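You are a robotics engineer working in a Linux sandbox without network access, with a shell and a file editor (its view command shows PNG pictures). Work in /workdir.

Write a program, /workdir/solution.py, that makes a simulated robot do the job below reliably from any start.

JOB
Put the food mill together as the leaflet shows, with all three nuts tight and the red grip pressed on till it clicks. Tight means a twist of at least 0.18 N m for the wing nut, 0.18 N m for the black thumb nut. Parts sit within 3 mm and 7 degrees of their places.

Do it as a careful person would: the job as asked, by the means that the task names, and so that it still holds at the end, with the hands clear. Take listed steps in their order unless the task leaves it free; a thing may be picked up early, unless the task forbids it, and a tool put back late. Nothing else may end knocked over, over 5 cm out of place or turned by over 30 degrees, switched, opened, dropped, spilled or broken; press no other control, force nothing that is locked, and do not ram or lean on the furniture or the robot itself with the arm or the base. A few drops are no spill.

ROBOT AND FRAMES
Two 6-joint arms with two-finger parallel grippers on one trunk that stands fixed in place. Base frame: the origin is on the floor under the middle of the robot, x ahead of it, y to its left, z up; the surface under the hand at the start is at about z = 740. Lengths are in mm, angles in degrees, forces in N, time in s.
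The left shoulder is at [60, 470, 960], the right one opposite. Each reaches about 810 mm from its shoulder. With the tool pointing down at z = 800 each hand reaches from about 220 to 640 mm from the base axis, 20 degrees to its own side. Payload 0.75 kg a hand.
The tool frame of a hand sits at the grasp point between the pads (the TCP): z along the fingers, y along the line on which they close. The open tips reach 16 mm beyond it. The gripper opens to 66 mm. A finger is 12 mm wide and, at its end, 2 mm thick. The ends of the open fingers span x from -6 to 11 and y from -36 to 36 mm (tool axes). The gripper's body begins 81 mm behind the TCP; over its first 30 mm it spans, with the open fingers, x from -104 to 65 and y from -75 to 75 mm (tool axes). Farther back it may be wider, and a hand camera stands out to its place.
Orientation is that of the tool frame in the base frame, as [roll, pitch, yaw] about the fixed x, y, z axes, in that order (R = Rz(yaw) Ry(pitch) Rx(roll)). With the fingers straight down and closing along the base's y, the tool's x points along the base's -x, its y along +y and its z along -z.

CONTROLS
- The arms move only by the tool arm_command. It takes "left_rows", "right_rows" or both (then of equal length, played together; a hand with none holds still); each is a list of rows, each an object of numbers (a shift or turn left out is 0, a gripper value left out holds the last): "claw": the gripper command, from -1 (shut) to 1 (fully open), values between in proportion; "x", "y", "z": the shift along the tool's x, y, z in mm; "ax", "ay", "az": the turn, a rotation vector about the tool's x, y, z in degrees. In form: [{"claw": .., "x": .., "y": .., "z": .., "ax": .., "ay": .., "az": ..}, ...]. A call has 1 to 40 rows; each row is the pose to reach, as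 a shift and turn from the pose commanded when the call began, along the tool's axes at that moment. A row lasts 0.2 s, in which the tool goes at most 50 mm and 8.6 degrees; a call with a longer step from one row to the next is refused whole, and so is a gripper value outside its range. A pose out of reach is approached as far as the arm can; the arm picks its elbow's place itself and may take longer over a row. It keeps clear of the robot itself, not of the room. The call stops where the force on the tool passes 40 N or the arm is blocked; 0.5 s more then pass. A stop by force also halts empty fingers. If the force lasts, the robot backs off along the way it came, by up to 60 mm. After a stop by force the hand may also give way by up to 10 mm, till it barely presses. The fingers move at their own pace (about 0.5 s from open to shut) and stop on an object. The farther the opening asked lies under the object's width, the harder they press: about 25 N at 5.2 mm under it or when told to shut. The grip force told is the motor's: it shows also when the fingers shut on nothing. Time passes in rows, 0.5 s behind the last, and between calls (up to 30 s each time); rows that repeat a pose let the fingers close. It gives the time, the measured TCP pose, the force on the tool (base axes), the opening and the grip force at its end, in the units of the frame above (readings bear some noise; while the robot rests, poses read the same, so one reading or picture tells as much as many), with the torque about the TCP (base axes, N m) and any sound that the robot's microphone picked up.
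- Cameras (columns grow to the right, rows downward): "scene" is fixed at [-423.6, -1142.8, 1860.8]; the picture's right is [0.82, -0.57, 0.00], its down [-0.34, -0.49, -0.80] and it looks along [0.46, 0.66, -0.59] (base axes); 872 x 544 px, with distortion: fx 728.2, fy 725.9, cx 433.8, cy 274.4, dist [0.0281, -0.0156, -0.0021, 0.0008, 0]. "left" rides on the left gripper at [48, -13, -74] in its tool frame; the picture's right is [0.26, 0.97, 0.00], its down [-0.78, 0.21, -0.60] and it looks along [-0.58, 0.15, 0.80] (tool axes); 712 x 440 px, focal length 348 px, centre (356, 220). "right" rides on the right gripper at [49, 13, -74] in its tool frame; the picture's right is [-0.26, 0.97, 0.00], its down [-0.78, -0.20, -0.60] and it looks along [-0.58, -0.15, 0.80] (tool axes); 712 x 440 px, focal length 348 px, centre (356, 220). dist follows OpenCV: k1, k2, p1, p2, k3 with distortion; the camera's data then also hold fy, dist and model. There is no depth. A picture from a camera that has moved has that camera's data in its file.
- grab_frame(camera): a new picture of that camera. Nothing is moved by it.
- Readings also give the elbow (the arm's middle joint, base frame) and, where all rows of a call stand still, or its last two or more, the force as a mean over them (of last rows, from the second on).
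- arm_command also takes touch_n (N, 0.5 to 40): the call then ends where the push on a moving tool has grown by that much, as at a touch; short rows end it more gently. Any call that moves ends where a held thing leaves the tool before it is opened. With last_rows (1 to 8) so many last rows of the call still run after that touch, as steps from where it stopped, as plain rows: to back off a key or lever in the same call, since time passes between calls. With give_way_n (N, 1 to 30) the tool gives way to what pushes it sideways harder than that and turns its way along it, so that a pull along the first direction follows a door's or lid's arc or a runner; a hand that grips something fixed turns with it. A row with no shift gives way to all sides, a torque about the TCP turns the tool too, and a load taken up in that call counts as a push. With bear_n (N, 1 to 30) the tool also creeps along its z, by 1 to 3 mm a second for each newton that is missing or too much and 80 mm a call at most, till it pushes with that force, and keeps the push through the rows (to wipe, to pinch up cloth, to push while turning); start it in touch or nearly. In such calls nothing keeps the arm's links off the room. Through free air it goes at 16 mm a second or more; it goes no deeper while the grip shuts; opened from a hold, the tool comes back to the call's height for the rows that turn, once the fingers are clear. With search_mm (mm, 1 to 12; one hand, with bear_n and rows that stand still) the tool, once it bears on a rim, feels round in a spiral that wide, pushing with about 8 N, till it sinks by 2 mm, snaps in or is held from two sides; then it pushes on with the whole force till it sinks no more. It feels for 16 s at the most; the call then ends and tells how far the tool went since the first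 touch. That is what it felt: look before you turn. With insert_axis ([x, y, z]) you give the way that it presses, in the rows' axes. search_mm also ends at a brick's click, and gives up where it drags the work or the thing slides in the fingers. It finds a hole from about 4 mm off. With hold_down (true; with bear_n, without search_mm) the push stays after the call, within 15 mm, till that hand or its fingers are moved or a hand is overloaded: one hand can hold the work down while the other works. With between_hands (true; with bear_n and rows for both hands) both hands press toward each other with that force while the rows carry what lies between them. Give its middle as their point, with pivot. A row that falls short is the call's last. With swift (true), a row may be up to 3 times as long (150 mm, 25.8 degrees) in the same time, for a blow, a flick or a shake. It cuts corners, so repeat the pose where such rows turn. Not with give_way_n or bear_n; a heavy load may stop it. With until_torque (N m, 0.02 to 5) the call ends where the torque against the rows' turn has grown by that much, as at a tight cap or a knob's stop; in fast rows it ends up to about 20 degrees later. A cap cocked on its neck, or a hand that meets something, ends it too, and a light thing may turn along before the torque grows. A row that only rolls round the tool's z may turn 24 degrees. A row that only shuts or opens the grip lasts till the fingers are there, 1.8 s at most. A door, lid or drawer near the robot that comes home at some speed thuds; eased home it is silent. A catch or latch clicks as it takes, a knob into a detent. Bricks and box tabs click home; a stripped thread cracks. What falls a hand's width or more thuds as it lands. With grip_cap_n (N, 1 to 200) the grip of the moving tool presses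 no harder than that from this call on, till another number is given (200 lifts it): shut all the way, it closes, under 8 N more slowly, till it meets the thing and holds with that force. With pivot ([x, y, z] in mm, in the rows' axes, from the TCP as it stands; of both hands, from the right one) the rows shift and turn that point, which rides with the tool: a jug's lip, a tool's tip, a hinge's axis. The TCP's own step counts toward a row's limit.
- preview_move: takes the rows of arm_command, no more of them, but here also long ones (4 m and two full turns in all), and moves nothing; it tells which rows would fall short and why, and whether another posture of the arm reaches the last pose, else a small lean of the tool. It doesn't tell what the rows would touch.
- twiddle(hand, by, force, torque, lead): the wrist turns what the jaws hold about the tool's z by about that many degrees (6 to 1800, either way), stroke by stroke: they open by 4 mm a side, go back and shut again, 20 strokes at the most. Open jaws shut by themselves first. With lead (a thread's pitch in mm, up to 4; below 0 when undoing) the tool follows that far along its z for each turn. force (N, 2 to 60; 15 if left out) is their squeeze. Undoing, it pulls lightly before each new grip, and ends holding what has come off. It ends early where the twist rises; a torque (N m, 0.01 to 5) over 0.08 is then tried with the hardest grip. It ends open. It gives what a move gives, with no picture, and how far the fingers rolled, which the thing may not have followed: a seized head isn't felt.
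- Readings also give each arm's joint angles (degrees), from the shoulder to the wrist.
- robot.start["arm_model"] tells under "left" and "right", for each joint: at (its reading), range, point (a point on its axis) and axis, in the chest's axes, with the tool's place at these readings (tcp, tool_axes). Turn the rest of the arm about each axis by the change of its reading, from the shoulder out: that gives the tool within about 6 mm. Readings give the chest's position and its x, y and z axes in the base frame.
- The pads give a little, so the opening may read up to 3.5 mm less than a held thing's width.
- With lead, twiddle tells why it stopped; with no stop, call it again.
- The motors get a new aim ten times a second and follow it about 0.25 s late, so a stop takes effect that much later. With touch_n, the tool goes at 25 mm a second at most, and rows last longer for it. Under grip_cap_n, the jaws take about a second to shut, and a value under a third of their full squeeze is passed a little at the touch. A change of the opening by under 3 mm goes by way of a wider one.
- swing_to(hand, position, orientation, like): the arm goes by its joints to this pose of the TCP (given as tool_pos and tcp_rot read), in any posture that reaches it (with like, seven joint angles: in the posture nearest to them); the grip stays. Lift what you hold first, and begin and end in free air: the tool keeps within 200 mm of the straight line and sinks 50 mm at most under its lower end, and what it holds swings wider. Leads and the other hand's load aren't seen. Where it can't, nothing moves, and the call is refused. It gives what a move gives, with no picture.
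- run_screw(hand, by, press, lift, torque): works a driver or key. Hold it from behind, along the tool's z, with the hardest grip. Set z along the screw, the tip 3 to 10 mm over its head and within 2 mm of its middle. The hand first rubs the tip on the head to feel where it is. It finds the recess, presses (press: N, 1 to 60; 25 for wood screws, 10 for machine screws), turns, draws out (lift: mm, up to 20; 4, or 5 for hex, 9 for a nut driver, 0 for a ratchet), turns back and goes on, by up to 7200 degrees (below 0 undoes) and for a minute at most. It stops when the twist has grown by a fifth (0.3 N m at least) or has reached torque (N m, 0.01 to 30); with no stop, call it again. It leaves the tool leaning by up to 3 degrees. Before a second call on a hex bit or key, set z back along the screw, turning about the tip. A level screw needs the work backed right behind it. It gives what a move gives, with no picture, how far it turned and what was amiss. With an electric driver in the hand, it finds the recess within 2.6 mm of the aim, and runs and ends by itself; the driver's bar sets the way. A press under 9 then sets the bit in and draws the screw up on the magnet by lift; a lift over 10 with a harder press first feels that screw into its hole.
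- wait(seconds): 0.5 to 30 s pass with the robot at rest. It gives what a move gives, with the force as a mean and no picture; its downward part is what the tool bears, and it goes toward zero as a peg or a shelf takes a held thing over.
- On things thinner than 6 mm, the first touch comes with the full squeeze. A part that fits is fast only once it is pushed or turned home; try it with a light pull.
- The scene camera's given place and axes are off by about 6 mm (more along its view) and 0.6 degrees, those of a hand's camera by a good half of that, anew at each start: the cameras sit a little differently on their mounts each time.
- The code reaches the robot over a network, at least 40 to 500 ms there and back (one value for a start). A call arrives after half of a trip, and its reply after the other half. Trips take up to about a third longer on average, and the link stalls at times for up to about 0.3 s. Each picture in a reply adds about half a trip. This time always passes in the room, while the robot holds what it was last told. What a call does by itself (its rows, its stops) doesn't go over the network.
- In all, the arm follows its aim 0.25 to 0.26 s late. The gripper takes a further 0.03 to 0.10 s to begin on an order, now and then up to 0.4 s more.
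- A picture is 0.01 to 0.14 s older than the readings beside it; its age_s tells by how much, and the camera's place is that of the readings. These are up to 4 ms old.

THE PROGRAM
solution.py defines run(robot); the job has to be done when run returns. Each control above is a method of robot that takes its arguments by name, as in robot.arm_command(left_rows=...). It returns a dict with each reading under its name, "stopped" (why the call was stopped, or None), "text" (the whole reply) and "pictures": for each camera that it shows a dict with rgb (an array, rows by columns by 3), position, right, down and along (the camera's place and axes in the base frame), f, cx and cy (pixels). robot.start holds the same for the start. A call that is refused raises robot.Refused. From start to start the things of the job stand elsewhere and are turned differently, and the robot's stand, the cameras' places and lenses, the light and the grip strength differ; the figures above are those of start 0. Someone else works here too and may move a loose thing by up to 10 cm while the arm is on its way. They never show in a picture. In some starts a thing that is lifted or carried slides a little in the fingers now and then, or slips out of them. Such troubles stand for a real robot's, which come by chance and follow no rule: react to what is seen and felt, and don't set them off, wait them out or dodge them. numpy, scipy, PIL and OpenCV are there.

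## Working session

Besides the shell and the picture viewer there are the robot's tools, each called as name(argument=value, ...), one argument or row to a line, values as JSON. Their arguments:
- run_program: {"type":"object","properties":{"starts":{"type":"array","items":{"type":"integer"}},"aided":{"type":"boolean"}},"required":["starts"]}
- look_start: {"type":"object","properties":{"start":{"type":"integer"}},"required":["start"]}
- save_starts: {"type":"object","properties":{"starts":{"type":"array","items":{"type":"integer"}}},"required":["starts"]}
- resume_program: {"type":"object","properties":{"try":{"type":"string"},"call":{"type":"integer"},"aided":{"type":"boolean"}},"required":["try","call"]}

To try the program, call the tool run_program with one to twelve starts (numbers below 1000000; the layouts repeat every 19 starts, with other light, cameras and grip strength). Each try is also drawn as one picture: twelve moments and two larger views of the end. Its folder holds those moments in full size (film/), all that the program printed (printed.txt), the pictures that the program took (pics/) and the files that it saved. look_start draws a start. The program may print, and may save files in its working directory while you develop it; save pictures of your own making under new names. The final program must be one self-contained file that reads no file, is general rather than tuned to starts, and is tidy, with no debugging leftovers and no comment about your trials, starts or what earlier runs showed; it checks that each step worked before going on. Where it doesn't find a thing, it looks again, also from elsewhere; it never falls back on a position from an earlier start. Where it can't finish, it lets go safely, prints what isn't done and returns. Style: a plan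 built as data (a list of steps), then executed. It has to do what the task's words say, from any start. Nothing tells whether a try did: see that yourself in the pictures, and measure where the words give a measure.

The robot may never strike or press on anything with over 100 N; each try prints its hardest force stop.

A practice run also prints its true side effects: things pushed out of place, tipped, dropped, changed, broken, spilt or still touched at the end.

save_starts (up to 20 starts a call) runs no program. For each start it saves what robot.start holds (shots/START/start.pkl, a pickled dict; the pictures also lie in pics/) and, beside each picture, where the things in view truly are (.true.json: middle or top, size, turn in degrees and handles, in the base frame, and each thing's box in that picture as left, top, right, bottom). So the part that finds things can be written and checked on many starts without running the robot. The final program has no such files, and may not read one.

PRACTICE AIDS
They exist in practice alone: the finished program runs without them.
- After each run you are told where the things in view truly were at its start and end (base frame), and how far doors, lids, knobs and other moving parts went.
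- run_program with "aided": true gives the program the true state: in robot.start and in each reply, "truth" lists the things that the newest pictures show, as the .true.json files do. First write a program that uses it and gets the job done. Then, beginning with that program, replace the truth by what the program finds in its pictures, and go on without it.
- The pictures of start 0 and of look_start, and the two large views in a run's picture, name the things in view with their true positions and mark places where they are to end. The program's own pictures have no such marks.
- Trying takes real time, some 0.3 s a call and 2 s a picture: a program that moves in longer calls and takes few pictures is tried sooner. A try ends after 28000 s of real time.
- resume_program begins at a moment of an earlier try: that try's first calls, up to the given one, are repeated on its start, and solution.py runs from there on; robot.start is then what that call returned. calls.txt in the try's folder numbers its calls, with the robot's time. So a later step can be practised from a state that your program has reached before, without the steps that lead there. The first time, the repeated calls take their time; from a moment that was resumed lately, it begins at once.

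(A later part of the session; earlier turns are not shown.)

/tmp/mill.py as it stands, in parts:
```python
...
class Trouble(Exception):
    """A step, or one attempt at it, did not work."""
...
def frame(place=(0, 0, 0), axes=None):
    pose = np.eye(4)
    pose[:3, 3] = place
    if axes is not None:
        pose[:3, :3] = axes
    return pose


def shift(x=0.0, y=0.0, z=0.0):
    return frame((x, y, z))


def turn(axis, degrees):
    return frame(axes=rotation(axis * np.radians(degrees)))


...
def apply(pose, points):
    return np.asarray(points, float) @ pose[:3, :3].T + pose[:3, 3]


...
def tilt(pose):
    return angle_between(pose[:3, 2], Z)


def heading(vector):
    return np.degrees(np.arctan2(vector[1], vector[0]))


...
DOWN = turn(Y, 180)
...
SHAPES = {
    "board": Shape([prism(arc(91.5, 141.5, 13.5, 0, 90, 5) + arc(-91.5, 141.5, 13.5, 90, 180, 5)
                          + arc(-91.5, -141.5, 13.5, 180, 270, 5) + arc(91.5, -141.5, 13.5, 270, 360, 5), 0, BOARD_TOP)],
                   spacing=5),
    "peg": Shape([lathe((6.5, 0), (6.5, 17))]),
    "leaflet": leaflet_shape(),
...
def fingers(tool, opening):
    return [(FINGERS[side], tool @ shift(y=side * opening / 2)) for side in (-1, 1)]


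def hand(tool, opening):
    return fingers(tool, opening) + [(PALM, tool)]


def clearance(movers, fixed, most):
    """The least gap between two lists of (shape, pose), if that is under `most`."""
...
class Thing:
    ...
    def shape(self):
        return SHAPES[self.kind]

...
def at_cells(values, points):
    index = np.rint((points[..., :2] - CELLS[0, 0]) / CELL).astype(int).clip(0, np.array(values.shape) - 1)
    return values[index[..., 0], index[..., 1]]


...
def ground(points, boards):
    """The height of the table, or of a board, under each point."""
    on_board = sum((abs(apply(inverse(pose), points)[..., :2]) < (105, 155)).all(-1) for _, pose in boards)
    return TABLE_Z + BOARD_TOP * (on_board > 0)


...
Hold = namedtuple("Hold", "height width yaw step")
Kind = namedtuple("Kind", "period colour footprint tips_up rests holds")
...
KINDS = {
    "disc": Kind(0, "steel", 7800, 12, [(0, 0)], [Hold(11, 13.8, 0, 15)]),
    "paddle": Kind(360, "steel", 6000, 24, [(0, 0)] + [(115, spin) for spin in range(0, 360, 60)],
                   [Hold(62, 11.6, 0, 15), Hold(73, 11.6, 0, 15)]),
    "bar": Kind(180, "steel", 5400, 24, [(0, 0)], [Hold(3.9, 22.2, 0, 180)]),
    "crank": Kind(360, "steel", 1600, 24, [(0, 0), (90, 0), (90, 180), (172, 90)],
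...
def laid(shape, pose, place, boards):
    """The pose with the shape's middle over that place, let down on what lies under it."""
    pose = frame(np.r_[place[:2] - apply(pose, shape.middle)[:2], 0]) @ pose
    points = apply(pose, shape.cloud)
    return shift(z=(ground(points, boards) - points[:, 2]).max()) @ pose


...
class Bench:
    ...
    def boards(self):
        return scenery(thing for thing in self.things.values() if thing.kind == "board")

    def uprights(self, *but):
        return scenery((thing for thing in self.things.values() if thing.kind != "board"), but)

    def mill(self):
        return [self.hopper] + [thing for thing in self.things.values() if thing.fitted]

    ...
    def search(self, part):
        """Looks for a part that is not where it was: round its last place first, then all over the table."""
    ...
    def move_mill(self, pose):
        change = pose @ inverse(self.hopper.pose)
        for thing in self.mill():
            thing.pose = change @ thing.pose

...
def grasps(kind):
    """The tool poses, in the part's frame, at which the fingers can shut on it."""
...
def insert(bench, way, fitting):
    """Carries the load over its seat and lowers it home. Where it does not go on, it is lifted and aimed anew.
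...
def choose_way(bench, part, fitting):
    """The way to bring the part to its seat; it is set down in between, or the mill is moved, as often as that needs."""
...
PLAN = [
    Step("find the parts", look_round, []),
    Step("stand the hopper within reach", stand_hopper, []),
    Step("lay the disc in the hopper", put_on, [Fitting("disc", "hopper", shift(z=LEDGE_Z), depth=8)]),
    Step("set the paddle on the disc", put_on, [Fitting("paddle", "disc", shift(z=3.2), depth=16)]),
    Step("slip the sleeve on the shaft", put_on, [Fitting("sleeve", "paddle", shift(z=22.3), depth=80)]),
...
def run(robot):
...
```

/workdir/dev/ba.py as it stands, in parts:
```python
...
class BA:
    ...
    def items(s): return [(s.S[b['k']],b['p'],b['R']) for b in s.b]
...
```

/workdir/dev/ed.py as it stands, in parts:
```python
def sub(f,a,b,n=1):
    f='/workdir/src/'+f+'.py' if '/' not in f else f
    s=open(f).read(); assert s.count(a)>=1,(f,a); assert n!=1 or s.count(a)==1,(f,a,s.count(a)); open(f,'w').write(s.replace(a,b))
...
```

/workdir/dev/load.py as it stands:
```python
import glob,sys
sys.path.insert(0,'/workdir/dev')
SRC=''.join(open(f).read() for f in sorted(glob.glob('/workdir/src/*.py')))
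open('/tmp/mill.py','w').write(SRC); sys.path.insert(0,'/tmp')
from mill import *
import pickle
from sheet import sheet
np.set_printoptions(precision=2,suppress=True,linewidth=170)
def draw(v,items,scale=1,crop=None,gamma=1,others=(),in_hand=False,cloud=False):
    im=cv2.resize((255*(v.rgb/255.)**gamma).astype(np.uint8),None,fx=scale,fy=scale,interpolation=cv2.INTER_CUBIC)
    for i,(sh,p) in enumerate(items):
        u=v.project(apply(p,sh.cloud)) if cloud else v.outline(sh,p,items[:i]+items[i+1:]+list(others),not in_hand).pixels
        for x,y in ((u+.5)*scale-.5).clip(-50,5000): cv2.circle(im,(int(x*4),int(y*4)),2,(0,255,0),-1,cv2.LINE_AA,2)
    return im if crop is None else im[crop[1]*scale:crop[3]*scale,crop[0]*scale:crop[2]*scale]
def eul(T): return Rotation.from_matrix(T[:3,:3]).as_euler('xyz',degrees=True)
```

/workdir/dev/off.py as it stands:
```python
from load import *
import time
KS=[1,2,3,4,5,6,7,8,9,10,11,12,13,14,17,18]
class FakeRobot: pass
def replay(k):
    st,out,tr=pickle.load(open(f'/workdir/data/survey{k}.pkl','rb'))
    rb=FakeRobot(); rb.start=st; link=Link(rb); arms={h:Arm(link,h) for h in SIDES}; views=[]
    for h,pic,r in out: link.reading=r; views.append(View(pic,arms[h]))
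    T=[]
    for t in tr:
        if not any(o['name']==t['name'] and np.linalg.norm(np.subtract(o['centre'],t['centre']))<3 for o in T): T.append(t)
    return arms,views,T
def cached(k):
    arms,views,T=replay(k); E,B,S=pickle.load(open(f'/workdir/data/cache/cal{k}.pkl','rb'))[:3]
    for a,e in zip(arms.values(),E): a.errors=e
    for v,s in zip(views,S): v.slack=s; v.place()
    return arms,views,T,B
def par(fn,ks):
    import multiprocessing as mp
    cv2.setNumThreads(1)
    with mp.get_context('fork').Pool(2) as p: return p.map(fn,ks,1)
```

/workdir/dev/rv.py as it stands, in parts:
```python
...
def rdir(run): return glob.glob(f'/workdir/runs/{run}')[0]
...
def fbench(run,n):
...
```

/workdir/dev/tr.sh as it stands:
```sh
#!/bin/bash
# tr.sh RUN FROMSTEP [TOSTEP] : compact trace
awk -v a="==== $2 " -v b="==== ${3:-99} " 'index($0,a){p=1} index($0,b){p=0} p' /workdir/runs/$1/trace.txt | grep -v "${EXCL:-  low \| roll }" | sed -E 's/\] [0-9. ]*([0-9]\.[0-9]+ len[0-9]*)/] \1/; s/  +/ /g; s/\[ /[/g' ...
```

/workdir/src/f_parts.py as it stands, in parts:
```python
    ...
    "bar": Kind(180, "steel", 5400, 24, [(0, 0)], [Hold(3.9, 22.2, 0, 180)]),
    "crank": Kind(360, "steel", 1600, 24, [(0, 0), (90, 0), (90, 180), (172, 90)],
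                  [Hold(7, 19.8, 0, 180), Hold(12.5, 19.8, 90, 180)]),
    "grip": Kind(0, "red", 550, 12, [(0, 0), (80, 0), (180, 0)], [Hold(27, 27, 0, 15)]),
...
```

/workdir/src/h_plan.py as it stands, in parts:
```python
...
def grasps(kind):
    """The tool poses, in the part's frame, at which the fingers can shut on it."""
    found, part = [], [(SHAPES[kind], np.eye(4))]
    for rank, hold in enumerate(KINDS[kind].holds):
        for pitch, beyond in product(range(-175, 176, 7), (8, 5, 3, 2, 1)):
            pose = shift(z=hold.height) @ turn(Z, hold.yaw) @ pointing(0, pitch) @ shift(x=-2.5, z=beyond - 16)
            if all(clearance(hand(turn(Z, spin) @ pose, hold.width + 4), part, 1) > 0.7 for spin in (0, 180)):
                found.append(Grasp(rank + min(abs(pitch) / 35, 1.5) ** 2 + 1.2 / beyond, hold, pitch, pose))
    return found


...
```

```bash
cd /workdir && grep -h " take \| grip o" runs/035_start121/trace.txt | sed -E 's/  +/ /g; s/\[ /[/g' | cut -c1-100 | awk '/take/{print; next}{printf "      %s %s %s %s %s %s %s\n",$4,$5,$6,$7,$8,$9,$10}' | head -70; grep -h "take crank" runs/03[2-5]_*/trace.txt | grep -o "hold [0-9.]*" | sort | uniq -c
```

```text
[66 130s] take crank right cost 1.0 hold 7 tilt 0->0 open 36/36 to [521. -166.7 749. ] t0
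      o20.7 [-0.8 0.1 13.5 -0. 0.5 -0.1]
[104 202s] take disc left cost 0.2 hold 11 tilt 0->0 open 30/30 to [395.4 45.6 784.5] t0
      o12.8 [0.1 -0. 0.1 -0.1 0.2 0.1]
      o12.8 [0.1 0.1 0. 0.2 -0.4 0.
      o12.8 [-0. -0. -0.1 -0. 0.1 0.
      o12.8 [0. 0.1 0.1 0. -0. 0.1]
[137 252s] take paddle left cost 0.3 hold 62 tilt 7->7 open 28/28 to [395.6 46. 787.5] t0
      o10.8 [-2. -0.1 0.5 0.2 0.5 0.6]
      o10.8 [0.1 0.1 0.3 -0.3 0.1 -1.3]
      o10.8 [0.1 -0. -0.1 -0. -0.1 0.3]
      o10.8 [-0. -0. 0.1 -0.1 0.5 0.
[171 306s] take sleeve left cost 0.5 hold 31 tilt 7->7 open 38/38 to [396. 46.1 810. ] t0
      o20.9 [-0.3 -0.1 0.1 -0. -0.4 0.
      o20.2 [0.1 -0.1 -0.1 -0.1 0.1 0.
      o20.2 [-0.1 0. 0.1 -0.1 -0.2 0.
      o20.2 [0.1 0. 0.1 0.5 1. -0.1]
[217 370s] take bar right cost 2.4 hold 3.9 tilt 18->21 open 38/38 to [395. 45.3 852.2] t0
      o21.2 [-0.6 -0. 1. 0.1 -0.3 -0.1]
      o21.2 [0.5 0.1 -0.4 0.1 0.2 0.
      o21.2 [-0. -0. 0. -0.1 -0.1 0.
      o21.7 [-0. 0. -0.1 -0.1 0.2 0.2]
[273 466s] take first wing nut right cost 0.9 hold 4.5 tilt 7->7 open 30/30 to [398.7 -60.8 865.8] t
      o12.6 [-0.4 0.1 0.2 0.3 0.4 0.2]
      o12.6 [0.1 -0. -0.1 -0.3 -0.7 0.2]
      o12.6 [0. -0. -0. 0. -0.1 -0.
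      o12.6 [-0. -0.1 -0. -0.1 -0.2 0.1]
[343 650s] take second wing nut right cost 3.2 hold 4.5 tilt 42->42 open 30/30 to [391.5 149. 866.3]
      o12.8 [-1.6 0. 0.2 0.2 0.7 0.1]
      o12.8 [-0. -0. 0.1 -0.1 -0.4 0.1]
      o12.8 [-0. 0. 0.1 -0. -0.4 -0.1]
      o12.8 [0. -0. -0.2 0. 0.4 0.
[432 862s] take crank right cost 4.6 hold 12.5 tilt 35->35 open 36/36 to [397.9 48.6 865.4] t0
      o18.8 [-2.1 -0.1 1.1 0.2 1.9 -0.
[486 961s] TROUBLE Trouble('no hand can take the crank as it lies') <plan_parking:1753 <stand_hopper
[534 1067s] TROUBLE Trouble('no hand can take the crank as it lies') <relay:1852 <stand_hopper:2076 
[547 1100s] take crank left cost 7.7 hold 12.5 tilt 56->35 open 36/36 to [511. 119.1 864.6] t0
      o18.8 [-0.8 0.1 0.9 0.1 1.8 1.1]
[559 1123s] ==== 12 take the hands away (cpu 139)
     18 hold 12.5
     46 hold 7
```

```bash
cd /workdir && export OMP_NUM_THREADS=1 OPENBLAS_NUM_THREADS=1 && cat > /tmp/t2.py <<'E'
import glob,re,collections,numpy as np
for f in sorted(glob.glob('/workdir/runs/03[2-5]_*/trace.txt')):
    part=None; ev=[]; first=False
    for l in open(f):
        m=re.search(r'\] take (.*?) (left|right) cost',l)
        if m: part=m.group(1); first=True
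        m=re.search(r' grip o\S+ \[(.*?)\]',l)
        if m:
            d=np.array(m.group(1).split(),float)
            if abs(d[2])>3 or abs(d[0])>(5 if first else 3) or abs(d[4])>9: ev.append(f"{part[:12]}{'*' if first else ''}({d[0]:.0f},{d[2]:.0f},{d[4]:.0f}d)")
            first=False
        if 'left the tool' in l and 'STOP' in l: ev.append(f'DROP {part}')
    if ev: print(f.split('/')[-2],' '.join(ev))
E
python /tmp/t2.py | cut -c1-260
```

```text
032_start63 DROP bar crank(-3,5,-2d)
032_start77 sleeve*(2,1,15d) sleeve(-1,-4,-14d) second wing *(-1,5,22d) crank*(-1,0,-9d)
032_start90 DROP disc first wing n*(-1,3,-1d)
033_start100 bar(-4,2,1d) crank*(-5,4,-1d) thumb nut*(4,-6,11d)
033_start79 DROP paddle paddle(0,4,-0d) bar(-2,4,-1d)
033_start85 disc(0,7,-0d) paddle*(2,13,-1d) bar*(-1,5,-0d)
033_start89 disc(-0,6,2d) second wing *(1,-4,-3d)
033_start95 paddle(0,6,-1d) thumb nut*(-10,-7,-0d) thumb nut(9,8,-6d) thumb nut*(2,-1,18d) thumb nut*(1,4,18d) thumb nut*(1,1,18d)
033_start97 bar(-2,4,-1d)
033_start99 first wing n*(2,-4,0d)
034_start101 crank*(-5,5,-3d)
034_start107 crank(1,4,11d) grip*(-0,4,-1d)
034_start118 disc(0,5,-0d)
034_start95 thumb nut(3,-0,0d) grip(-0,3,0d)
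035_start115 sleeve(-4,3,2d) crank*(-2,3,-10d)
035_start119 first wing n*(-3,-4,0d)
035_start121 crank*(-1,14,0d) DROP crank DROP crank DROP crank
035_start123 crank*(-3,3,0d)
035_start125 second wing *(-2,6,1d)
035_start126 crank(-2,3,1d)
035_start132 first wing n*(-0,-5,-0d) second wing *(-1,-4,-0d) crank*(-1,-3,2d)
```

```bash
cd /workdir && cat dev/pl.py; cat dev/mock.py; cat dev/ed.py
```

```text
from mock import *
def desc(w):
    if w is None: return 'None'
    t=w.start@w.grasp; e=w.target@w.grasp
    return f"{w.arm.name[0]} c{w.cost:.1f} h{w.hold.height:.0f} tilt{tilt(t@DOWN):.0f}->{tilt(e@DOWN):.0f} o{w.opening:.0f}/{w.release:.0f} to{w.target[:2,3].round()} t{tilt(w.target):.0f}"
def f(k,b=None):
    b=b or bench(k); out=[f'== {k}']; T0=time.time()
    def log(s): out.append(f'{time.time()-T0:5.1f} {s}')
    def relay(b,p,w):
        log(f'RELAY {p.name} @{p.pose[:2,3].round()} t{tilt(p.pose):.0f}: {desc(w)}')
        if w is None: raise Trouble('STUCK')
        p.pose=w.target if tilt(w.target)>40 else laid(p.shape,levelled(w.target),apply(w.target,p.shape.middle),b.boards())
    def slide(b,path):
        log(f'SLIDE {path[0,:2,3].round()} {heading(path[0,:3,0]):.0f} -> {path[-1,:2,3].round()} {heading(path[-1,:3,0]):.0f}'); b.move_mill(path[-1])
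    class Done(Exception): pass
    def take(b,p,w):
        log(f'{p.name} @{p.pose[:2,3].round()} t{tilt(p.pose):.0f}: {desc(w)}'); p.pose,p.fitted=w.target,True; raise Done
    mill.relay,mill.slide_hopper,mill.take=relay,slide,take; b.locate=lambda p:None
    try:
        for s in PLAN[1:-1]:
            try: s.action(b,*s.fittings)
            except Done: pass
            if s.action is screw_on:
                F=s.fittings[0]; n=b.things[F.part]; n.pose=n.pose@shift(z=-F.thread)
                st=[upright_strain(a,[n.pose[:3,3]+40*Z])[0] for a in b.arms]; arm=b.arms[np.argmin(st)]
                log(f'  turn {arm.name} {min(st):.1f}')
                if F.base=='crank':
                    t=plan_post(b,b.other(arm),frame(n.pose[:3,3]+23*Z)@DOWN); log(f'  post {t[:3,3].round()} strain {b.other(arm).strain(t[None])[0]:.1f}')
    except Exception as e:
        import traceback; log('FAIL '+(repr(e) if isinstance(e,Trouble) else traceback.format_exc()[-500:]))
    print('\n'.join(out),flush=True)
if __name__=='__main__': par(f,[int(a) for a in sys.argv[1:]] or KS)
from off import *
import mill
def make(k):
    arms,views,T,B=cached(k)
    st=pickle.load(open(f'/workdir/data/survey{k}.pkl','rb'))[0]
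    rb=FakeRobot(); rb.start=st; b=Bench(rb)
    for a in b.arms: a.errors=arms[a.name].errors
    for n,p in zip(('left board','right board','hopper','leaflet'),B): b.things[n].pose=p
    t0=time.time(); b.find_loose(views)
    print(k,round(time.time()-t0),[(t.name[:6],None if t.pose is None else round(tilt(t.pose))) for t in b.loose() if t.pose is None or tilt(t.pose)>6],flush=True)
    pickle.dump((b.top,{n:t.pose for n,t in b.things.items()},[a.errors for a in b.arms],st),open(f'/workdir/data/cache/mock{k}.pkl','wb'))
def bench(k):
    top,poses,E,st=pickle.load(open(f'/workdir/data/cache/mock{k}.pkl','rb'))
    rb=FakeRobot(); rb.start=st; b=Bench(rb); b.top=top
    for n,p in poses.items(): b.things[n].pose=p
    for a,e in zip(b.arms,E): a.errors=e
    return b
if __name__=='__main__': par(make,KS)

def sub(f,a,b,n=1):
    f='/workdir/src/'+f+'.py' if '/' not in f else f
    s=open(f).read(); assert s.count(a)>=1,(f,a); assert n!=1 or s.count(a)==1,(f,a,s.count(a)); open(f,'w').write(s.replace(a,b))
def fn(f,name,new,indent=''):
    import re
    f='/workdir/src/'+f+'.py'
    s=open(f).read()
    m=re.search(r'^%sdef %s\(.*?(?=^\n+%s\S|^\n+\S|\Z)'%(indent,name,indent),s,re.S|re.M); assert m,name
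    open(f,'w').write(s[:m.start()]+new.strip('\n')+'\n'+s[m.end():] if new else s[:m.start()]+s[m.end():].lstrip('\n'))
```

```bash
cd /workdir && export OMP_NUM_THREADS=1 OPENBLAS_NUM_THREADS=1 && cat > dev/drops.py <<'E'
# drops.py STEP N [REST] : planner test for a part that has fallen near its place in a random attitude
import sys; sys.path.insert(0,'/workdir/dev')
from rv import *
import mill, time, traceback
from off import par
from pl import desc
K,N=int(sys.argv[1]),int(sys.argv[2]); ONLY=int(sys.argv[3]) if len(sys.argv)>3 else None
RUNS=sorted(os.path.basename(os.path.dirname(f)) for f in glob.glob(f'/workdir/runs/03[45]_*/state{K}.pkl'))
def sbench(run,k):
    st=pickle.load(open(f'/workdir/runs/{run}/state{k}.pkl','rb'))
    n=min(int(f[:4]) for f in os.listdir(rdir(run)+'/ov') if int(f[:4])>st['n'])
    b,me,v=fbench(run,n)
    for name,(p,f) in st['things'].items(): b.things[name].pose,b.things[name].fitted=p,f
    me.load=None
    return b
def f(i):
    rnd=np.random.default_rng(i); run=RUNS[i%len(RUNS)]; b=sbench(run,K); F=PLAN[K].fittings[0]; p=b.things[F.part]
    if p.pose is None: return
    rests=KINDS[p.kind].rests; rests=rests[1:] or rests
    for _ in range(300):
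        slant,spin=rests[rnd.integers(len(rests))] if ONLY is None else KINDS[p.kind].rests[ONLY]
        place=p.middle+np.r_[rnd.uniform(-70,70,2),0]
        pose=laid(p.shape,turn(Z,rnd.uniform(0,360))@turn(X,slant)@turn(Z,spin),place,b.boards())
        pts=apply(pose,p.shape.cloud); g=ground(pts,b.boards())
        if np.ptp(g)<1 and at_cells(b.top,pts).all() and clearance([(p.shape,pose)],b.uprights(p),3)>=3: break
    else: return
    p.pose=pose; out=[]; T0=time.time()
    def relay(b,p,w):
        if w is None: raise Trouble('STUCK')
        out.append(f'R({p.name[:5]} {w.arm.name[0]} h{w.hold.height:.0f} {tilt(w.start@w.grasp@DOWN):.0f}>{tilt(w.target@w.grasp@DOWN):.0f} t{tilt(w.target):.0f})')
        flat=frame(w.target[:3,3])@turn(Z,heading(w.target[:3,0]))
        p.pose=w.target if tilt(w.target)>mill.TIPPED else laid(p.shape,flat,apply(w.target,p.shape.middle),b.boards())
    def slide(b,path): out.append('S'); b.move_mill(path[-1])
    mill.relay,mill.slide_hopper=relay,slide; b.locate=lambda p:None
    res='FAIL'
    for b.failures in range(1,4):
        try:
            w=mill.choose_way(b,p,F); out.append(f'=> {w.arm.name[0]} c{w.cost:.1f} h{w.hold.height:.0f} {tilt(w.start@w.grasp@DOWN):.0f}>{tilt(w.target@w.grasp@DOWN):.0f}'); res='ok'; break
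        except Trouble as e: out.append('X:'+str(e)[:14])
    print(f'{i:3d} {res} {run[-3:]} ({slant},{spin}) @{place[:2].round()} {time.time()-T0:.0f}s',' '.join(out)[:170],flush=True)
if __name__=='__main__': par(f,range(N))
E
grep -n "def par" -A8 dev/off.py; time python dev/drops.py 9 24
```

```text
18:def par(fn,ks):
19-    import multiprocessing as mp
20-    cv2.setNumThreads(1)
21-    with mp.get_context('fork').Pool(2) as p: return p.map(fn,ks,1)
  1 FAIL 103 (90,180) @[ 356. -242.] 17s S S S S S S S X:no hand can ta X:no hand can ta X:no hand can ta
  2 FAIL 106 (172,90) @[ 585. -143.] 24s S S S S S S S X:the crank coul S S S S S S S S X:the crank coul S S S S S S S S X:the crank coul
  0 FAIL 101 (172,90) @[ 577. -254.] 58s R(crank r h7 4>4 t172) R(crank r h7 4>4 t172) R(crank r h7 4>4 t172) R(crank r h7 3>3 t172) R(crank r h7 3>3 t172) R(crank r h7 4>4 t172) X:the crank coul R(crank r h7 3>
  3 FAIL 107 (90,0) @[ 407. -180.] 26s S S S S S S X:the crank coul S S S S S S S S X:the crank coul S S S S S S S X:the crank coul
  4 FAIL 108 (172,90) @[ 492. -267.] 66s R(crank r h7 4>4 t172) R(crank r h7 3>3 t172) R(crank r h7 3>3 t172) R(crank r h7 11>11 t172) R(crank r h7 3>3 t172) R(crank r h7 3>3 t172) X:the crank coul R(crank r h7 
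  5 FAIL 109 (172,90) @[ 377. -144.] 63s R(crank r h7 13>13 t172) R(crank r h7 18>18 t172) R(crank r h7 4>4 t172) R(crank r h7 11>11 t172) R(crank r h7 13>13 t172) R(crank r h7 4>4 t172) X:the crank coul R(crank
  6 FAIL 110 (172,90) @[568. -76.] 27s S S S S S S X:no hand can ta S S S S X:no hand can ta S X:no hand can ta
  7 FAIL 111 (172,90) @[ 608. -203.] 56s R(crank r h7 13>13 t172) R(crank r h7 11>11 t172) R(crank r h7 3>3 t172) R(crank r h7 4>4 t172) R(crank r h7 18>18 t172) R(crank r h7 18>18 t172) X:the crank coul R(crank
  8 FAIL 118 (172,90) @[ 696. -374.] 46s R(crank r h7 32>32 t172) R(crank r h7 18>18 t172) R(crank r h7 25>25 t172) R(crank r h7 25>25 t172) R(crank r h7 18>18 t172) R(crank r h7 18>18 t172) X:the crank coul R(c
  9 FAIL t95 (172,90) @[ 272. -119.] 63s R(crank r h7 25>25 t172) R(crank r h7 3>3 t172) R(crank r h7 3>3 t172) R(crank r h7 11>11 t172) R(crank r h7 25>25 t172) R(crank r h7 4>4 t172) X:the crank coul R(crank r
 11 ok t97 (90,0) @[ 418. -275.] 1s R(crank r h12 55>35 t0) => r c1.7 h7 14>14
 10 FAIL t96 (172,90) @[ 371. -241.] 56s R(crank r h7 4>4 t172) R(crank r h7 4>4 t172) R(crank r h7 4>4 t172) R(crank r h7 4>4 t172) R(crank r h7 3>3 t172) R(crank r h7 3>3 t172) X:the crank coul R(crank r h7 18
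 12 FAIL 115 (90,180) @[ 373. -235.] 18s S S S S S S S X:the crank coul S S S S S S S X:the crank coul S S S S S S S S X:the crank coul
 13 FAIL 116 (172,90) @[ 467. -246.] 57s R(crank r h7 3>3 t172) R(crank r h7 13>13 t172) R(crank r h7 4>4 t172) R(crank r h7 3>3 t172) R(crank r h7 13>13 t172) R(crank r h7 4>4 t172) X:the crank coul R(crank r h
 14 FAIL 117 (172,90) @[ 508. -121.] 55s R(crank r h7 11>11 t172) R(crank r h7 4>4 t172) R(crank r h7 4>4 t172) R(crank r h7 4>4 t172) R(crank r h7 4>4 t172) R(crank r h7 11>11 t172) X:the crank coul R(crank r h
 15 FAIL 119 (90,180) @[524. 357.] 21s S S S S S S S X:the crank coul S S S S S S S X:the crank coul S S S S S S X:the crank coul
 18 FAIL 124 (90,180) @[ 371. -122.] 10s X:no hand can ta X:no hand can ta X:no hand can ta
 17 FAIL 123 (90,180) @[ 728. -220.] 18s S S S S S S X:the crank coul S S S S S S S S X:the crank coul S S S S S S S S X:the crank coul
 20 FAIL 126 (90,180) @[477. 393.] 19s S S X:no hand can ta X:no hand can ta S S S S S X:no hand can ta
 19 FAIL 125 (90,180) @[ 672. -219.] 23s S S S S S S X:the crank coul S S S S S S S S S X:the crank coul S S S S S S S X:the crank coul
 22 FAIL 131 (90,0) @[ 436. -191.] 13s S X:no hand can ta X:no hand can ta X:no hand can ta
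 23 ok 132 (90,0) @[ 470. -253.] 0s => r c4.9 h12 55>35
 21 FAIL 127 (90,0) @[ 491. -220.] 24s S S S S S S S X:the crank coul S S S S S S S S S S X:the crank coul S S S S S S X:the crank coul
real	6m26.814s
user	12m21.248s
sys	0m15.670s
```

```bash
cd /workdir && export OMP_NUM_THREADS=1 OPENBLAS_NUM_THREADS=1 && cp -r src /tmp/src_035 && python - <<'E'
import sys; sys.path.insert(0,'dev')
from ed import *
sub('f_parts','''[(0, 0), (90, 0), (90, 180), (172, 90)],
                  [Hold(7, 19.8, 0, 180), Hold(12.5, 19.8, 90, 180)]),''','''[(0, 0), (90, 0), (90, 180), (90, 90), (172, 90)],
                  [Hold(7, 19.8, 0, 180), Hold(12.5, 19.8, 90, 180), Hold(15.5, 19.8, 90, 180)]),''')
E
cat > /tmp/t1.py <<'E'
import sys; sys.path.insert(0,'/workdir/dev')
from rv import *
import time, collections
d=collections.defaultdict(list)
for g in grasps('crank'):
    tip=apply(g.pose,np.array([(-2.5,0,16),(7.6,0,16.)]))
    if g.hold.height>15: d[g.pitch].append((round(g.cost,2),tip[:,2].min().round(1)))
for p,v in d.items(): print(p,[(float(a),float(b)) for a,b in v])
E
python /tmp/t1.py
```

```text
-77 [(4.85, 10.2), (5.45, 10.4)]
-70 [(4.49, 9.1), (4.65, 9.8), (4.85, 10.1), (5.45, 10.5)]
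-63 [(4.65, 9.7), (4.85, 10.1), (5.45, 10.6)]
-56 [(4.65, 9.7), (4.85, 10.2), (5.45, 10.8)]
-49 [(4.36, 9.8), (4.56, 10.4), (5.16, 11.1)]
-42 [(3.84, 9.9), (4.04, 10.7), (4.64, 11.4)]
-35 [(3.4, 10.2), (3.6, 11.0), (4.2, 11.8)]
-28 [(2.88, 8.7), (3.04, 10.5), (3.24, 11.4), (3.84, 12.3)]
-21 [(2.6, 9.0), (2.76, 10.9), (2.96, 11.8), (3.56, 12.8)]
-14 [(2.4, 9.4), (2.56, 11.4), (2.76, 12.3), (3.36, 13.3)]
-7 [(2.28, 9.9), (2.44, 11.9), (2.64, 12.9), (3.24, 13.9)]
0 [(2.24, 10.5), (2.4, 12.5), (2.6, 13.5), (3.2, 14.5)]
7 [(2.28, 9.9), (2.44, 11.9), (2.64, 12.9), (3.24, 13.9)]
14 [(2.4, 9.4), (2.56, 11.4), (2.76, 12.3), (3.36, 13.3)]
21 [(2.6, 9.0), (2.76, 10.9), (2.96, 11.8), (3.56, 12.7)]
28 [(2.88, 8.7), (3.04, 10.5), (3.24, 11.3), (3.84, 12.2)]
35 [(3.4, 10.1), (3.6, 10.9), (4.2, 11.8)]
42 [(3.84, 9.9), (4.04, 10.6), (4.64, 11.3)]
49 [(4.36, 9.7), (4.56, 10.3), (5.16, 11.0)]
56 [(4.65, 9.6), (4.85, 10.2), (5.45, 10.7)]
63 [(4.65, 9.6), (4.85, 10.0), (5.45, 10.5)]
70 [(4.49, 9.0), (4.65, 9.7), (4.85, 10.0), (5.45, 10.4)]
77 [(4.49, 9.4), (4.65, 9.9), (4.85, 10.1), (5.45, 10.3)]
84 [(4.65, 10.1), (4.85, 10.2), (5.45, 10.3)]
```

```bash
cd /workdir && export OMP_NUM_THREADS=1 OPENBLAS_NUM_THREADS=1 && cat > /tmp/t1.py <<'E'
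import sys; sys.path.insert(0,'/workdir/dev')
from rv import *
import time, collections
for k in KINDS:
    part=[(SHAPES[k],np.eye(4))]; d=collections.defaultdict(list)
    for g in grasps(k):
        if clearance(fingers(g.pose@shift(z=-2.5),g.hold.width-4),part,1)>=0: d[g.hold.height].append((g.pitch,round(g.cost,1)))
    print(k,len(grasps(k)),{h:(len(v),v[:9]) for h,v in d.items()})
E
python /tmp/t1.py | cut -c1-600
```

```text
disc 89 {}
paddle 327 {}
bar 127 {}
crank 332 {15.5: (22, [(-35, 4.2), (-28, 3.8), (-21, 3.0), (-21, 3.6), (-14, 2.6), (-14, 2.8), (-14, 3.4), (-7, 2.4), (-7, 2.6)])}
grip 255 {}
sleeve 510 {}
thumb nut 255 {}
wing nut 1020 {7: (1, [(0, 3.2)])}
```

```bash
cd /workdir && export OMP_NUM_THREADS=1 OPENBLAS_NUM_THREADS=1 && python - <<'E'
import sys; sys.path.insert(0,'dev')
from ed import *
sub('f_parts','"crank": Kind(360, "steel", 1600, 24,','"crank": Kind(360, "steel", 1600, 36,')
sub('h_plan','''            if all(clearance(hand(turn(Z, spin) @ pose, hold.width + 4), part, 1) > 0.7 for spin in (0, 180)):
''','''            if (all(clearance(hand(turn(Z, spin) @ pose, hold.width + 4), part, 1) > 0.7 for spin in (0, 180))
                    and clearance(fingers(pose @ shift(z=-2.5), hold.width - 4), part, 1) < 0):
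''')
E
time python dev/drops.py 9 16
```

```text
  1 ok 103 (90,180) @[ 356. -242.] 3s R(crank r h16 48>42 t0) => r c1.1 h7 14>14
  0 ok 101 (172,90) @[ 577. -254.] 7s R(crank r h7 46>36 t90) => r c6.4 h7 20>70
  3 ok 107 (90,180) @[ 407. -180.] 3s R(crank r h16 34>56 t0) => r c2.5 h7 28>28
  4 ok 108 (90,90) @[ 478. -183.] 0s => r c4.6 h7 48>42
  5 ok 109 (90,90) @[367. -81.] 3s R(crank r h7 29>29 t90) => r c3.6 h7 48>42
  2 FAIL 106 (172,90) @[ 585. -143.] 34s S S S S S S S X:the crank coul S S S S S S S X:the crank coul S S S S S S S S X:the crank coul
  7 ok 111 (172,90) @[ 608. -203.] 5s R(crank r h7 13>13 t172) R(crank r h7 39>43 t90) => r c4.0 h7 41>49
  6 FAIL 110 (90,90) @[611.  -5.] 29s S S S S S S X:no hand can ta S S S S S S X:the crank coul X:no hand can ta
  9 ok t95 (90,90) @[ 272. -119.] 0s => l c3.9 h7 34>56
 10 ok t96 (172,90) @[ 371. -241.] 3s R(crank r h7 39>43 t90) => r c3.5 h7 55>35
  8 ok 118 (90,90) @[ 696. -374.] 5s S R(crank r h7 27>27 t90) => r c4.5 h7 48>42
 12 ok 115 (90,90) @[ 373. -235.] 0s => r c4.0 h7 41>49
 11 ok t97 (90,0) @[ 418. -275.] 3s R(crank r h16 55>35 t0) => r c1.5 h7 14>14
 14 ok 117 (172,90) @[ 508. -121.] 7s R(crank r h7 11>11 t172) R(crank r h7 39>43 t90) => r c4.4 h7 48>42
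 15 ok 119 (90,90) @[486. 300.] 0s => l c6.7 h7 41>49
 13 ok 116 (172,90) @[ 467. -246.] 24s R(crank r h7 4>4 t172) R(crank r h7 39>43 t90) R(crank r h7 15>15 t90) S S R(crank r h7 8>8 t90) => l c5.1 h7 34>56
real	1m12.011s
user	2m4.505s
sys	0m3.052s
```

```bash
cd /workdir && export OMP_NUM_THREADS=1 OPENBLAS_NUM_THREADS=1 && for k in 11 10 7; do echo "== $k"; timeout 190 python dev/drops.py $k 20 | cut -c1-190; done
```

```text
== 11
  1 ok 103 (80,0) @[ 666. -388.] 0s => r c2.5 h27 40>42
  0 ok 101 (180,0) @[ 570. -145.] 31s R(grip r h27 26>26 t180) R(grip r h27 12>12 t180) R(grip r h27 12>12 t180) R(grip r h27 5>5 t180) R(grip r h27 47>55 t80) => r c2.2 h27 47>35
  3 ok 107 (80,0) @[ 285. -105.] 0s => r c3.5 h27 3>77
  2 FAIL 106 (180,0) @[299. -49.] 94s R(grip r h27 19>19 t180) R(grip r h27 5>5 t180) R(grip r h27 5>5 t180) R(grip r h27 5>5 t180) R(grip r h27 5>5 t180) R(grip r h27 5>5 t180) X:the grip c
  5 ok 109 (180,0) @[ 454. -106.] 23s R(grip r h27 5>5 t180) R(grip r h27 5>5 t180) R(grip r h27 5>5 t180) R(grip r h27 5>5 t180) R(grip r h27 47>55 t80) => r c2.1 h27 45>35
  4 FAIL 108 (180,0) @[275. -61.] 103s R(grip r h27 40>40 t180) R(grip r h27 5>5 t180) R(grip r h27 12>12 t180) R(grip r h27 12>12 t180) R(grip r h27 5>5 t180) R(grip r h27 5>5 t180) X:the g
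== 10
  0 ok 101 (180,0) @[ 427. -263.] 3s R(thumb r h8 47>43 t92) => r c3.9 h8 32>63
  2 ok 106 (92,0) @[ 600. -293.] 4s R(thumb r h8 15>56 t36) => r c1.9 h8 35>35
  1 ok 103 (180,0) @[ 626. -231.] 11s R(thumb r h8 26>26 t180) R(thumb r h8 47>41 t92) => r c3.8 h8 43>49
  3 ok 107 (92,0) @[282. -28.] 4s R(thumb r h8 34>34 t92) => r c2.5 h8 57>35
  4 ok 108 (180,0) @[ 654. -185.] 9s R(thumb r h8 33>33 t180) R(thumb r h8 47>41 t92) => r c3.0 h8 50>42
  6 ok 110 (92,0) @[ 453. -143.] 3s R(thumb r h8 15>53 t24) => r c1.6 h8 28>28
  7 ok 111 (180,0) @[ 645. -423.] 42s R(thumb r h8 12>12 t180) R(thumb r h8 12>12 t180) R(thumb r h8 12>12 t180) R(thumb r h8 5>5 t180) R(thumb r h8 12>12 t180) R(thumb r h8 12>12 t180) X:th
  8 ok 118 (180,0) @[ 648. -299.] 9s R(thumb r h8 19>19 t180) R(thumb r h8 47>41 t92) => r c3.2 h8 57>35
  9 ok t95 (92,0) @[ 428. -149.] 0s => r c3.4 h8 50>42
 10 ok t96 (180,0) @[ 280. -105.] 15s R(thumb r h8 12>12 t180) R(thumb r h8 54>44 t92) => r c3.6 h8 29>63
 11 ok t97 (92,0) @[ 375. -191.] 0s => r c3.2 h8 50>42
  5 ok 109 (180,0) @[ 561. -157.] 83s R(thumb r h8 12>12 t180) R(thumb r h8 12>12 t180) R(thumb r h8 5>5 t180) R(thumb r h8 5>5 t180) R(thumb r h8 5>5 t180) R(thumb r h8 5>5 t180) X:the thum
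 12 ok 115 (180,0) @[341. -97.] 9s R(thumb r h8 26>26 t180) R(thumb r h8 33>56 t92) => r c3.2 h8 43>49
 14 ok 117 (92,0) @[329. -98.] 0s => r c3.6 h8 26>70
 15 ok 119 (180,0) @[ 537. -373.] 3s R(thumb r h8 40>50 t92) => r c3.4 h8 50>41
 13 ok 116 (180,0) @[ 425. -162.] 17s R(thumb r h8 5>5 t180) R(thumb r h8 5>5 t180) R(thumb r h8 5>5 t180) R(thumb r h8 33>55 t92) => r c2.8 h8 50>42
 17 ok 124 (180,0) @[ 445. -439.] 9s R(thumb r h8 5>5 t180) R(thumb r h8 47>41 t92) => r c2.9 h8 50>42
 16 ok 123 (180,0) @[ 339. -216.] 21s R(thumb r h8 5>5 t180) R(thumb r h8 5>5 t180) R(thumb r h8 5>5 t180) R(thumb r h8 12>12 t180) R(thumb r h8 40>50 t92) => r c4.1 h8 29>63
 19 ok 126 (180,0) @[340. -50.] 3s R(thumb r h8 40>48 t92) => r c3.6 h8 22>70
 18 ok 125 (180,0) @[ 616. -357.] 8s R(thumb r h8 12>12 t180) R(thumb r h8 40>48 t92) => r c3.3 h8 50>42
== 7
  1 FAIL 103 (90,-25) @[ 572. -197.] 75s S S S S S S S S S X:the first wing S S S S S S S S X:the first wing S S S S S S X:the first wing
  2 ok 106 (180,0) @[376. -78.] 23s R(first r h4 12>12 t180) R(first r h10 26>33 t121) => r c6.8 h10 37>84
  3 ok 107 (180,0) @[ 552. -150.] 22s R(first r h4 5>5 t180) R(first r h10 40>19 t121) => r c5.4 h10 30>91
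  4 ok 108 (180,0) @[ 671. -328.] 10s R(first r h10 26>33 t121) => r c5.9 h10 30>91
```

```bash
cd /workdir && export OMP_NUM_THREADS=1 OPENBLAS_NUM_THREADS=1 && for r in 117 126 123; do echo "=== $r"; EXCL='  roll ' W=170 dev/tr.sh 035_start$r 8 9 | grep -v "^.*   low" | head -32; done
```

```text
=== 117
[340 629s] ==== 8 screw on the second wing nut (cpu 83)
[346 645s] locate second wing nut [573.5 298.2 749.7] t1 [-1.4 -1.1 0.3 -0.8 0.3 0.8] 0.64 len809 | true-off [0.5 0.3 1.1] tilt 0 z [749.0, 766.0]
[346 645s] take second wing nut left cost 0.9 hold 4.5 tilt 1->0 open 30/30 to [437.2 165.2 866.1] t0
[350 650s] settle [0.2 0.1 -0.2]
[353 654s] grip o12.8 [-0. -0.3 0.3 -0.1 0.3 0.5] best 0.65 first 0.63 len464
[355 657s] grip o12.8 [-0. 0.1 0.1 -0.1 0.4 -0.2] best 0.67 first 0.65 len463
[355 657s] track True [-0. 1.1 0.6 -0.2 -0.2 -0. ] z0.8 best 0.77 first 0.77 len1921
[358 660s] grip o12.8 [0.2 -0. -0.2 0.1 0.4 0.1] best 0.61 first 0.59 len462
[358 660s] track True [0.2 -0. 0.2 -0.2 0.1 -0.1] z1.0 best 0.81 first 0.81 len1717
[359 662s] settle [0.2 -0.2 0.9]
[360 664s] low [0.7 0.3 -0.5 0.1 0.1 -0. ] z 126.7 F [1. -1.2 3.2]
[361 665s] low [0.8 0.4 2.9 0.1 -0.1 -0.1] z 126.7 F [6.4 -3.4 10.3]
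[361 665s] lower -> True 0.4 F [6.4 -3.4 10.3]
[362 665s] grip o12.8 [-0.2 0. 0.1 -0.1 -0.9 0.2] best 0.59 first 0.57 len464
[362 665s] let go second wing nut [438.7 166.5 866.5] t1
[369 676s] mill True [0.6 1.2 0.2 0.5 -0.4 0.3] 0.76 len3929
[369 676s] on mill paddle [1.2 0.3 0. -0. -0. 2. ] best 0.52 len548
[369 676s] inspect second wing nut [0.4 -0.1 0.5 -0.2 0.6 -0.1] 0.53 len646 | true-off [-0.6 1.2 2.4] tilt 0 z [866.0, 883.0]
[371 682s] track True [0.5 0. -0.3 0. 0.1 -0.1] z0.9 best 0.75 first 0.74 len1606
[371 682s] on mill second wing nut [0.3 0.2 0. 0. 0. -0.6] best 0.60 len466
[372 685s] settle [-0.2 -0.4 0.9]
[384 727s] TROUBLE Trouble('the fingers did not shut on the second wing nut as they should') <screw_down:2166 <tighten:2221 <screw_on:2237 <carry_out:2274
[390 736s] mill True [2.3 3.1 -0.1 0. 0. -1.2] 0.75 len3922
[390 736s] on mill paddle [0.2 -0.1 0. -0. -0. 0.4] best 0.59 len558
[390 736s] inspect second wing nut [0.6 -0.4 -2.3 -0.5 1.2 62.9] 0.54 len635 | true-off [-1.2 1.5 1.3] tilt 0 z [864.0, 881.0]
[393 745s] track True [0.6 0.9 -0.1 -0.1 -0.2 0. ] z0.7 best 0.81 first 0.80 len1487
[393 745s] on mill second wing nut [0.4 0.2 0. -0. -0. 0.1] best 0.51 len439
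[395 749s] settle [-0.3 -0.6 0.2]
[424 829s] mill True [1.6 2.3 1.1 0.1 0.1 -1.9] 0.71 len3876
[424 829s] on mill paddle [-0.6 -0. -0. -0. -0. 1.2] best 0.54 len460
[424 829s] inspect second wing nut [0.8 0. -5.4 -0.4 -0.6 151.7] 0.59 len640 | true-off [-0.3 0.7 3.2] tilt 0 z [860.0, 877.0]
=== 126
[358 772s] ==== 8 screw on the second wing nut (cpu 85)
[362 784s] locate second wing nut [485.2 -67.5 750.8] t0 [-0.7 -1.8 1.2 0. 0.8 -0. ] 0.58 len851 | true-off [-0.8 -2.5 2.2] tilt 0 z [749.0, 766.0]
[362 784s] take second wing nut right cost 5.7 hold 4.5 tilt 49->49 open 30/30 to [369. 200.9 866.5] t0
[366 792s] settle [0.5 -0.4 0.7]
[368 795s] TROUBLE Trouble('the fingers did not shut on the second wing nut as they should') <shut_on:1819 <w:2349 <take:1828 <put_on:2132 <screw_on:2236 <carry_out:2274
[377 813s] mill True [-1.1 1.8 0.2 0.3 -0.1 0.3] 0.75 len3638
[377 813s] on mill paddle [-0. 0.4 0. -0. 0. -0.1] best 0.61 len467
[383 832s] SEARCH second wing nut
[387 839s] found [('crank', ([483.0, 400.0], 0)), ('grip', ([283.0, -96.0], 1)), ('thumb nut', ([280.0, -18.0], 1)), ('second wing nut', ([490.0, -52.0], 1))]
[391 847s] locate second wing nut [490.6 -53.1 749.7] t1 [6.4 18.1 -1. -0.5 -0.3 7.7] 0.42 len839 | true-off [0.6 -3.1 1.1] tilt 0 z [749.0, 766.0]
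[391 847s] take second wing nut right cost 5.0 hold 4.5 tilt 14->14 open 30/30 to [350. -125. 749.] t0
[400 866s] settle [0.4 -0.2 -1.8]
[403 869s] grip o12.6 [-0.4 0.2 -0.1 -0.2 0.4 -0.5] best 0.60 first 0.59 len438
[407 876s] grip o12.6 [-0.1 -0.1 0.2 0.1 -0. 0.1] best 0.62 first 0.62 len436
[408 878s] let go second wing nut [351.7 -124.8 749.8] t0
[415 890s] locate second wing nut [351.6 -125.1 750. ] t0 [0.2 -0.3 0.1 -0.3 0.5 0.5] 0.70 len835 | true-off [-1.3 -2. 1.4] tilt 0 z [749.0, 766.0]
[415 890s] take second wing nut right cost 7.0 hold 10 tilt 49->49 open 47/47 to [367.1 202. 867.3] t0
[421 901s] settle [0.3 1. -1. ]
[424 905s] grip o30.9 [-0.3 0. -0.2 0.3 0.2 -0.3] best 0.61 first 0.59 len555
[428 914s] grip o30.9 [0. -0. 0.1 -0.1 0.2 0.1] best 0.72 first 0.72 len557
[428 914s] track True [2.1 -0.7 0.6 -0.2 -0.1 0.3] z1.7 best 0.78 first 0.76 len856
[431 918s] grip o30.9 [0. -0. -0. -0. -0.1 -0. ] best 0.71 first 0.71 len557
[431 918s] track True [-0.3 0.3 1.6 0.2 -0.1 -0.3] z3.3 best 0.74 first 0.19 len1549
[435 923s] force right [9.8, 25.6, -3.0]
[438 926s] settle [-0.4 -0.7 -2. ]
[439 929s] low [-0. 0. 2.1 0.1 -0.1 0.2] z 132.7 F [-6.6 -17.4 5.6]
[440 930s] low [0.2 1.5 5.3 0.5 -0.3 0.1] z 132.8 F [0.2 2.1 6.9]
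[441 933s] force right [9.8, 27.1, -5.2]
[441 933s] low [-0. 0.5 0.2 0.2 -0.1 0. ] z 129.0 F [9.8 27.1 -5.2]
[442 935s] force right [-8.7, -23.5, 2.5]
[442 935s] low [-1.6 0.2 1.1 0.1 -0.1 0.4] z 128.1 F [-8.7 -23.5 2.5]
[442 935s] lower -> True -1.4 F [-8.7 -23.5 2.5]
=== 123
[300 576s] ==== 8 screw on the second wing nut (cpu 72)
[304 585s] locate second wing nut [558. -89.6 750.5] t0 [-1. -1.1 0.7 -0.7 -0. -0.2] 0.66 len825 | true-off [-0. -5.6 1.9] tilt 0 z [749.0, 766.0]
[304 585s] take second wing nut right cost 3.9 hold 4.5 tilt 42->42 open 30/30 to [394.4 159.6 867.8] t0
[314 596s] settle [1. -0.5 1.2]
[317 600s] grip o12.5 [-1.8 0. 0.3 -0.4 -0.1 -0.6] best 0.69 first 0.41 len401
[320 606s] grip o12.5 [-0. -0. -0.1 -0.1 0.7 0.2] best 0.64 first 0.43 len398
[320 606s] track True [2. 2.5 -1.1 -0.1 -0. 0.3] z0.8 best 0.72 first 0.72 len920
[323 608s] grip o12.5 [0. -0. 0.1 -0. -0.4 0. ] best 0.61 first 0.39 len396
[323 608s] track True [-0.7 -0. 0.7 -0. -0.1 -0.4] z1.6 best 0.70 first 0.69 len1668
[325 611s] settle [-0.1 0.2 -1.2]
[326 612s] low [0.6 1.6 6.5 0.4 -0.2 0.1] z 134.6 F [-2.6 -5.5 6.4]
[327 614s] force right [11.5, 20.2, -1.6]
[327 614s] low [0.7 0.4 2.7 0.3 -0.3 -0. ] z 133.3 F [11.5 20.2 -1.6]
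[328 616s] low [-1.7 1.5 2.6 0.1 -0.1 0.2] z 133.2 F [-11.4 -18.4 2.6]
[329 617s] low [0.2 0.2 2.8 0.2 -0.1 -0. ] z 133.4 F [-10.4 -17.3 3.1]
[330 619s] low [-1. 1.6 0.8 0.3 -0. 0.1] z 131.4 F [7.9 14.8 -3.5]
[331 621s] low [-0.5 2.1 4. 0.5 -0.3 0.2] z 128.6 F [-3.6 -6.9 3.9]
[332 622s] low [0.5 2. 3.9 0.5 -0.2 -0.1] z 128.5 F [-4.8 -8.1 3.9]
[333 623s] low [-1.4 2.1 3.9 0.4 -0. 0. ] z 128.6 F [-6.1 -10.6 2.7]
[334 625s] low [0.5 0.5 4. 0.2 -0.1 -0.2] z 128.6 F [-8.8 -16.2 4. ]
[335 627s] force right [13.0, 24.1, -1.8]
[335 627s] low [-0.2 3.3 4. 0.7 -0.3 -0. ] z 128.7 F [13. 24.1 -1.8]
[336 629s] force right [-11.2, -18.8, 2.9]
[336 629s] low [-2.3 1.8 3.7 0.2 0.1 0.3] z 128.3 F [-11.2 -18.8 2.9]
[337 631s] force right [13.0, 22.9, -0.7]
[337 631s] low [1.7 2.6 3.9 0.6 -0.2 -0.2] z 128.6 F [13. 22.9 -0.7]
[338 632s] force right [12.9, 23.4, -1.8]
[338 632s] low [-2.1 4.7 3.8 0.7 -0.3 0. ] z 128.5 F [12.9 23.4 -1.8]
[339 634s] low [-1.6 2.1 3.9 0.2 0. 0.1] z 128.5 F [-10.4 -17.8 4.2]
[340 636s] force right [11.3, 22.9, -2.0]
[340 636s] low [-2.9 4.1 4.2 0.8 -0.4 0.5] z 128.9 F [11.3 22.9 -2. ]
[341 638s] low [-7. 4.8 3.6 0.2 0.1 0.5] z 128.3 F [-11.7 -17.5 2.9]
```

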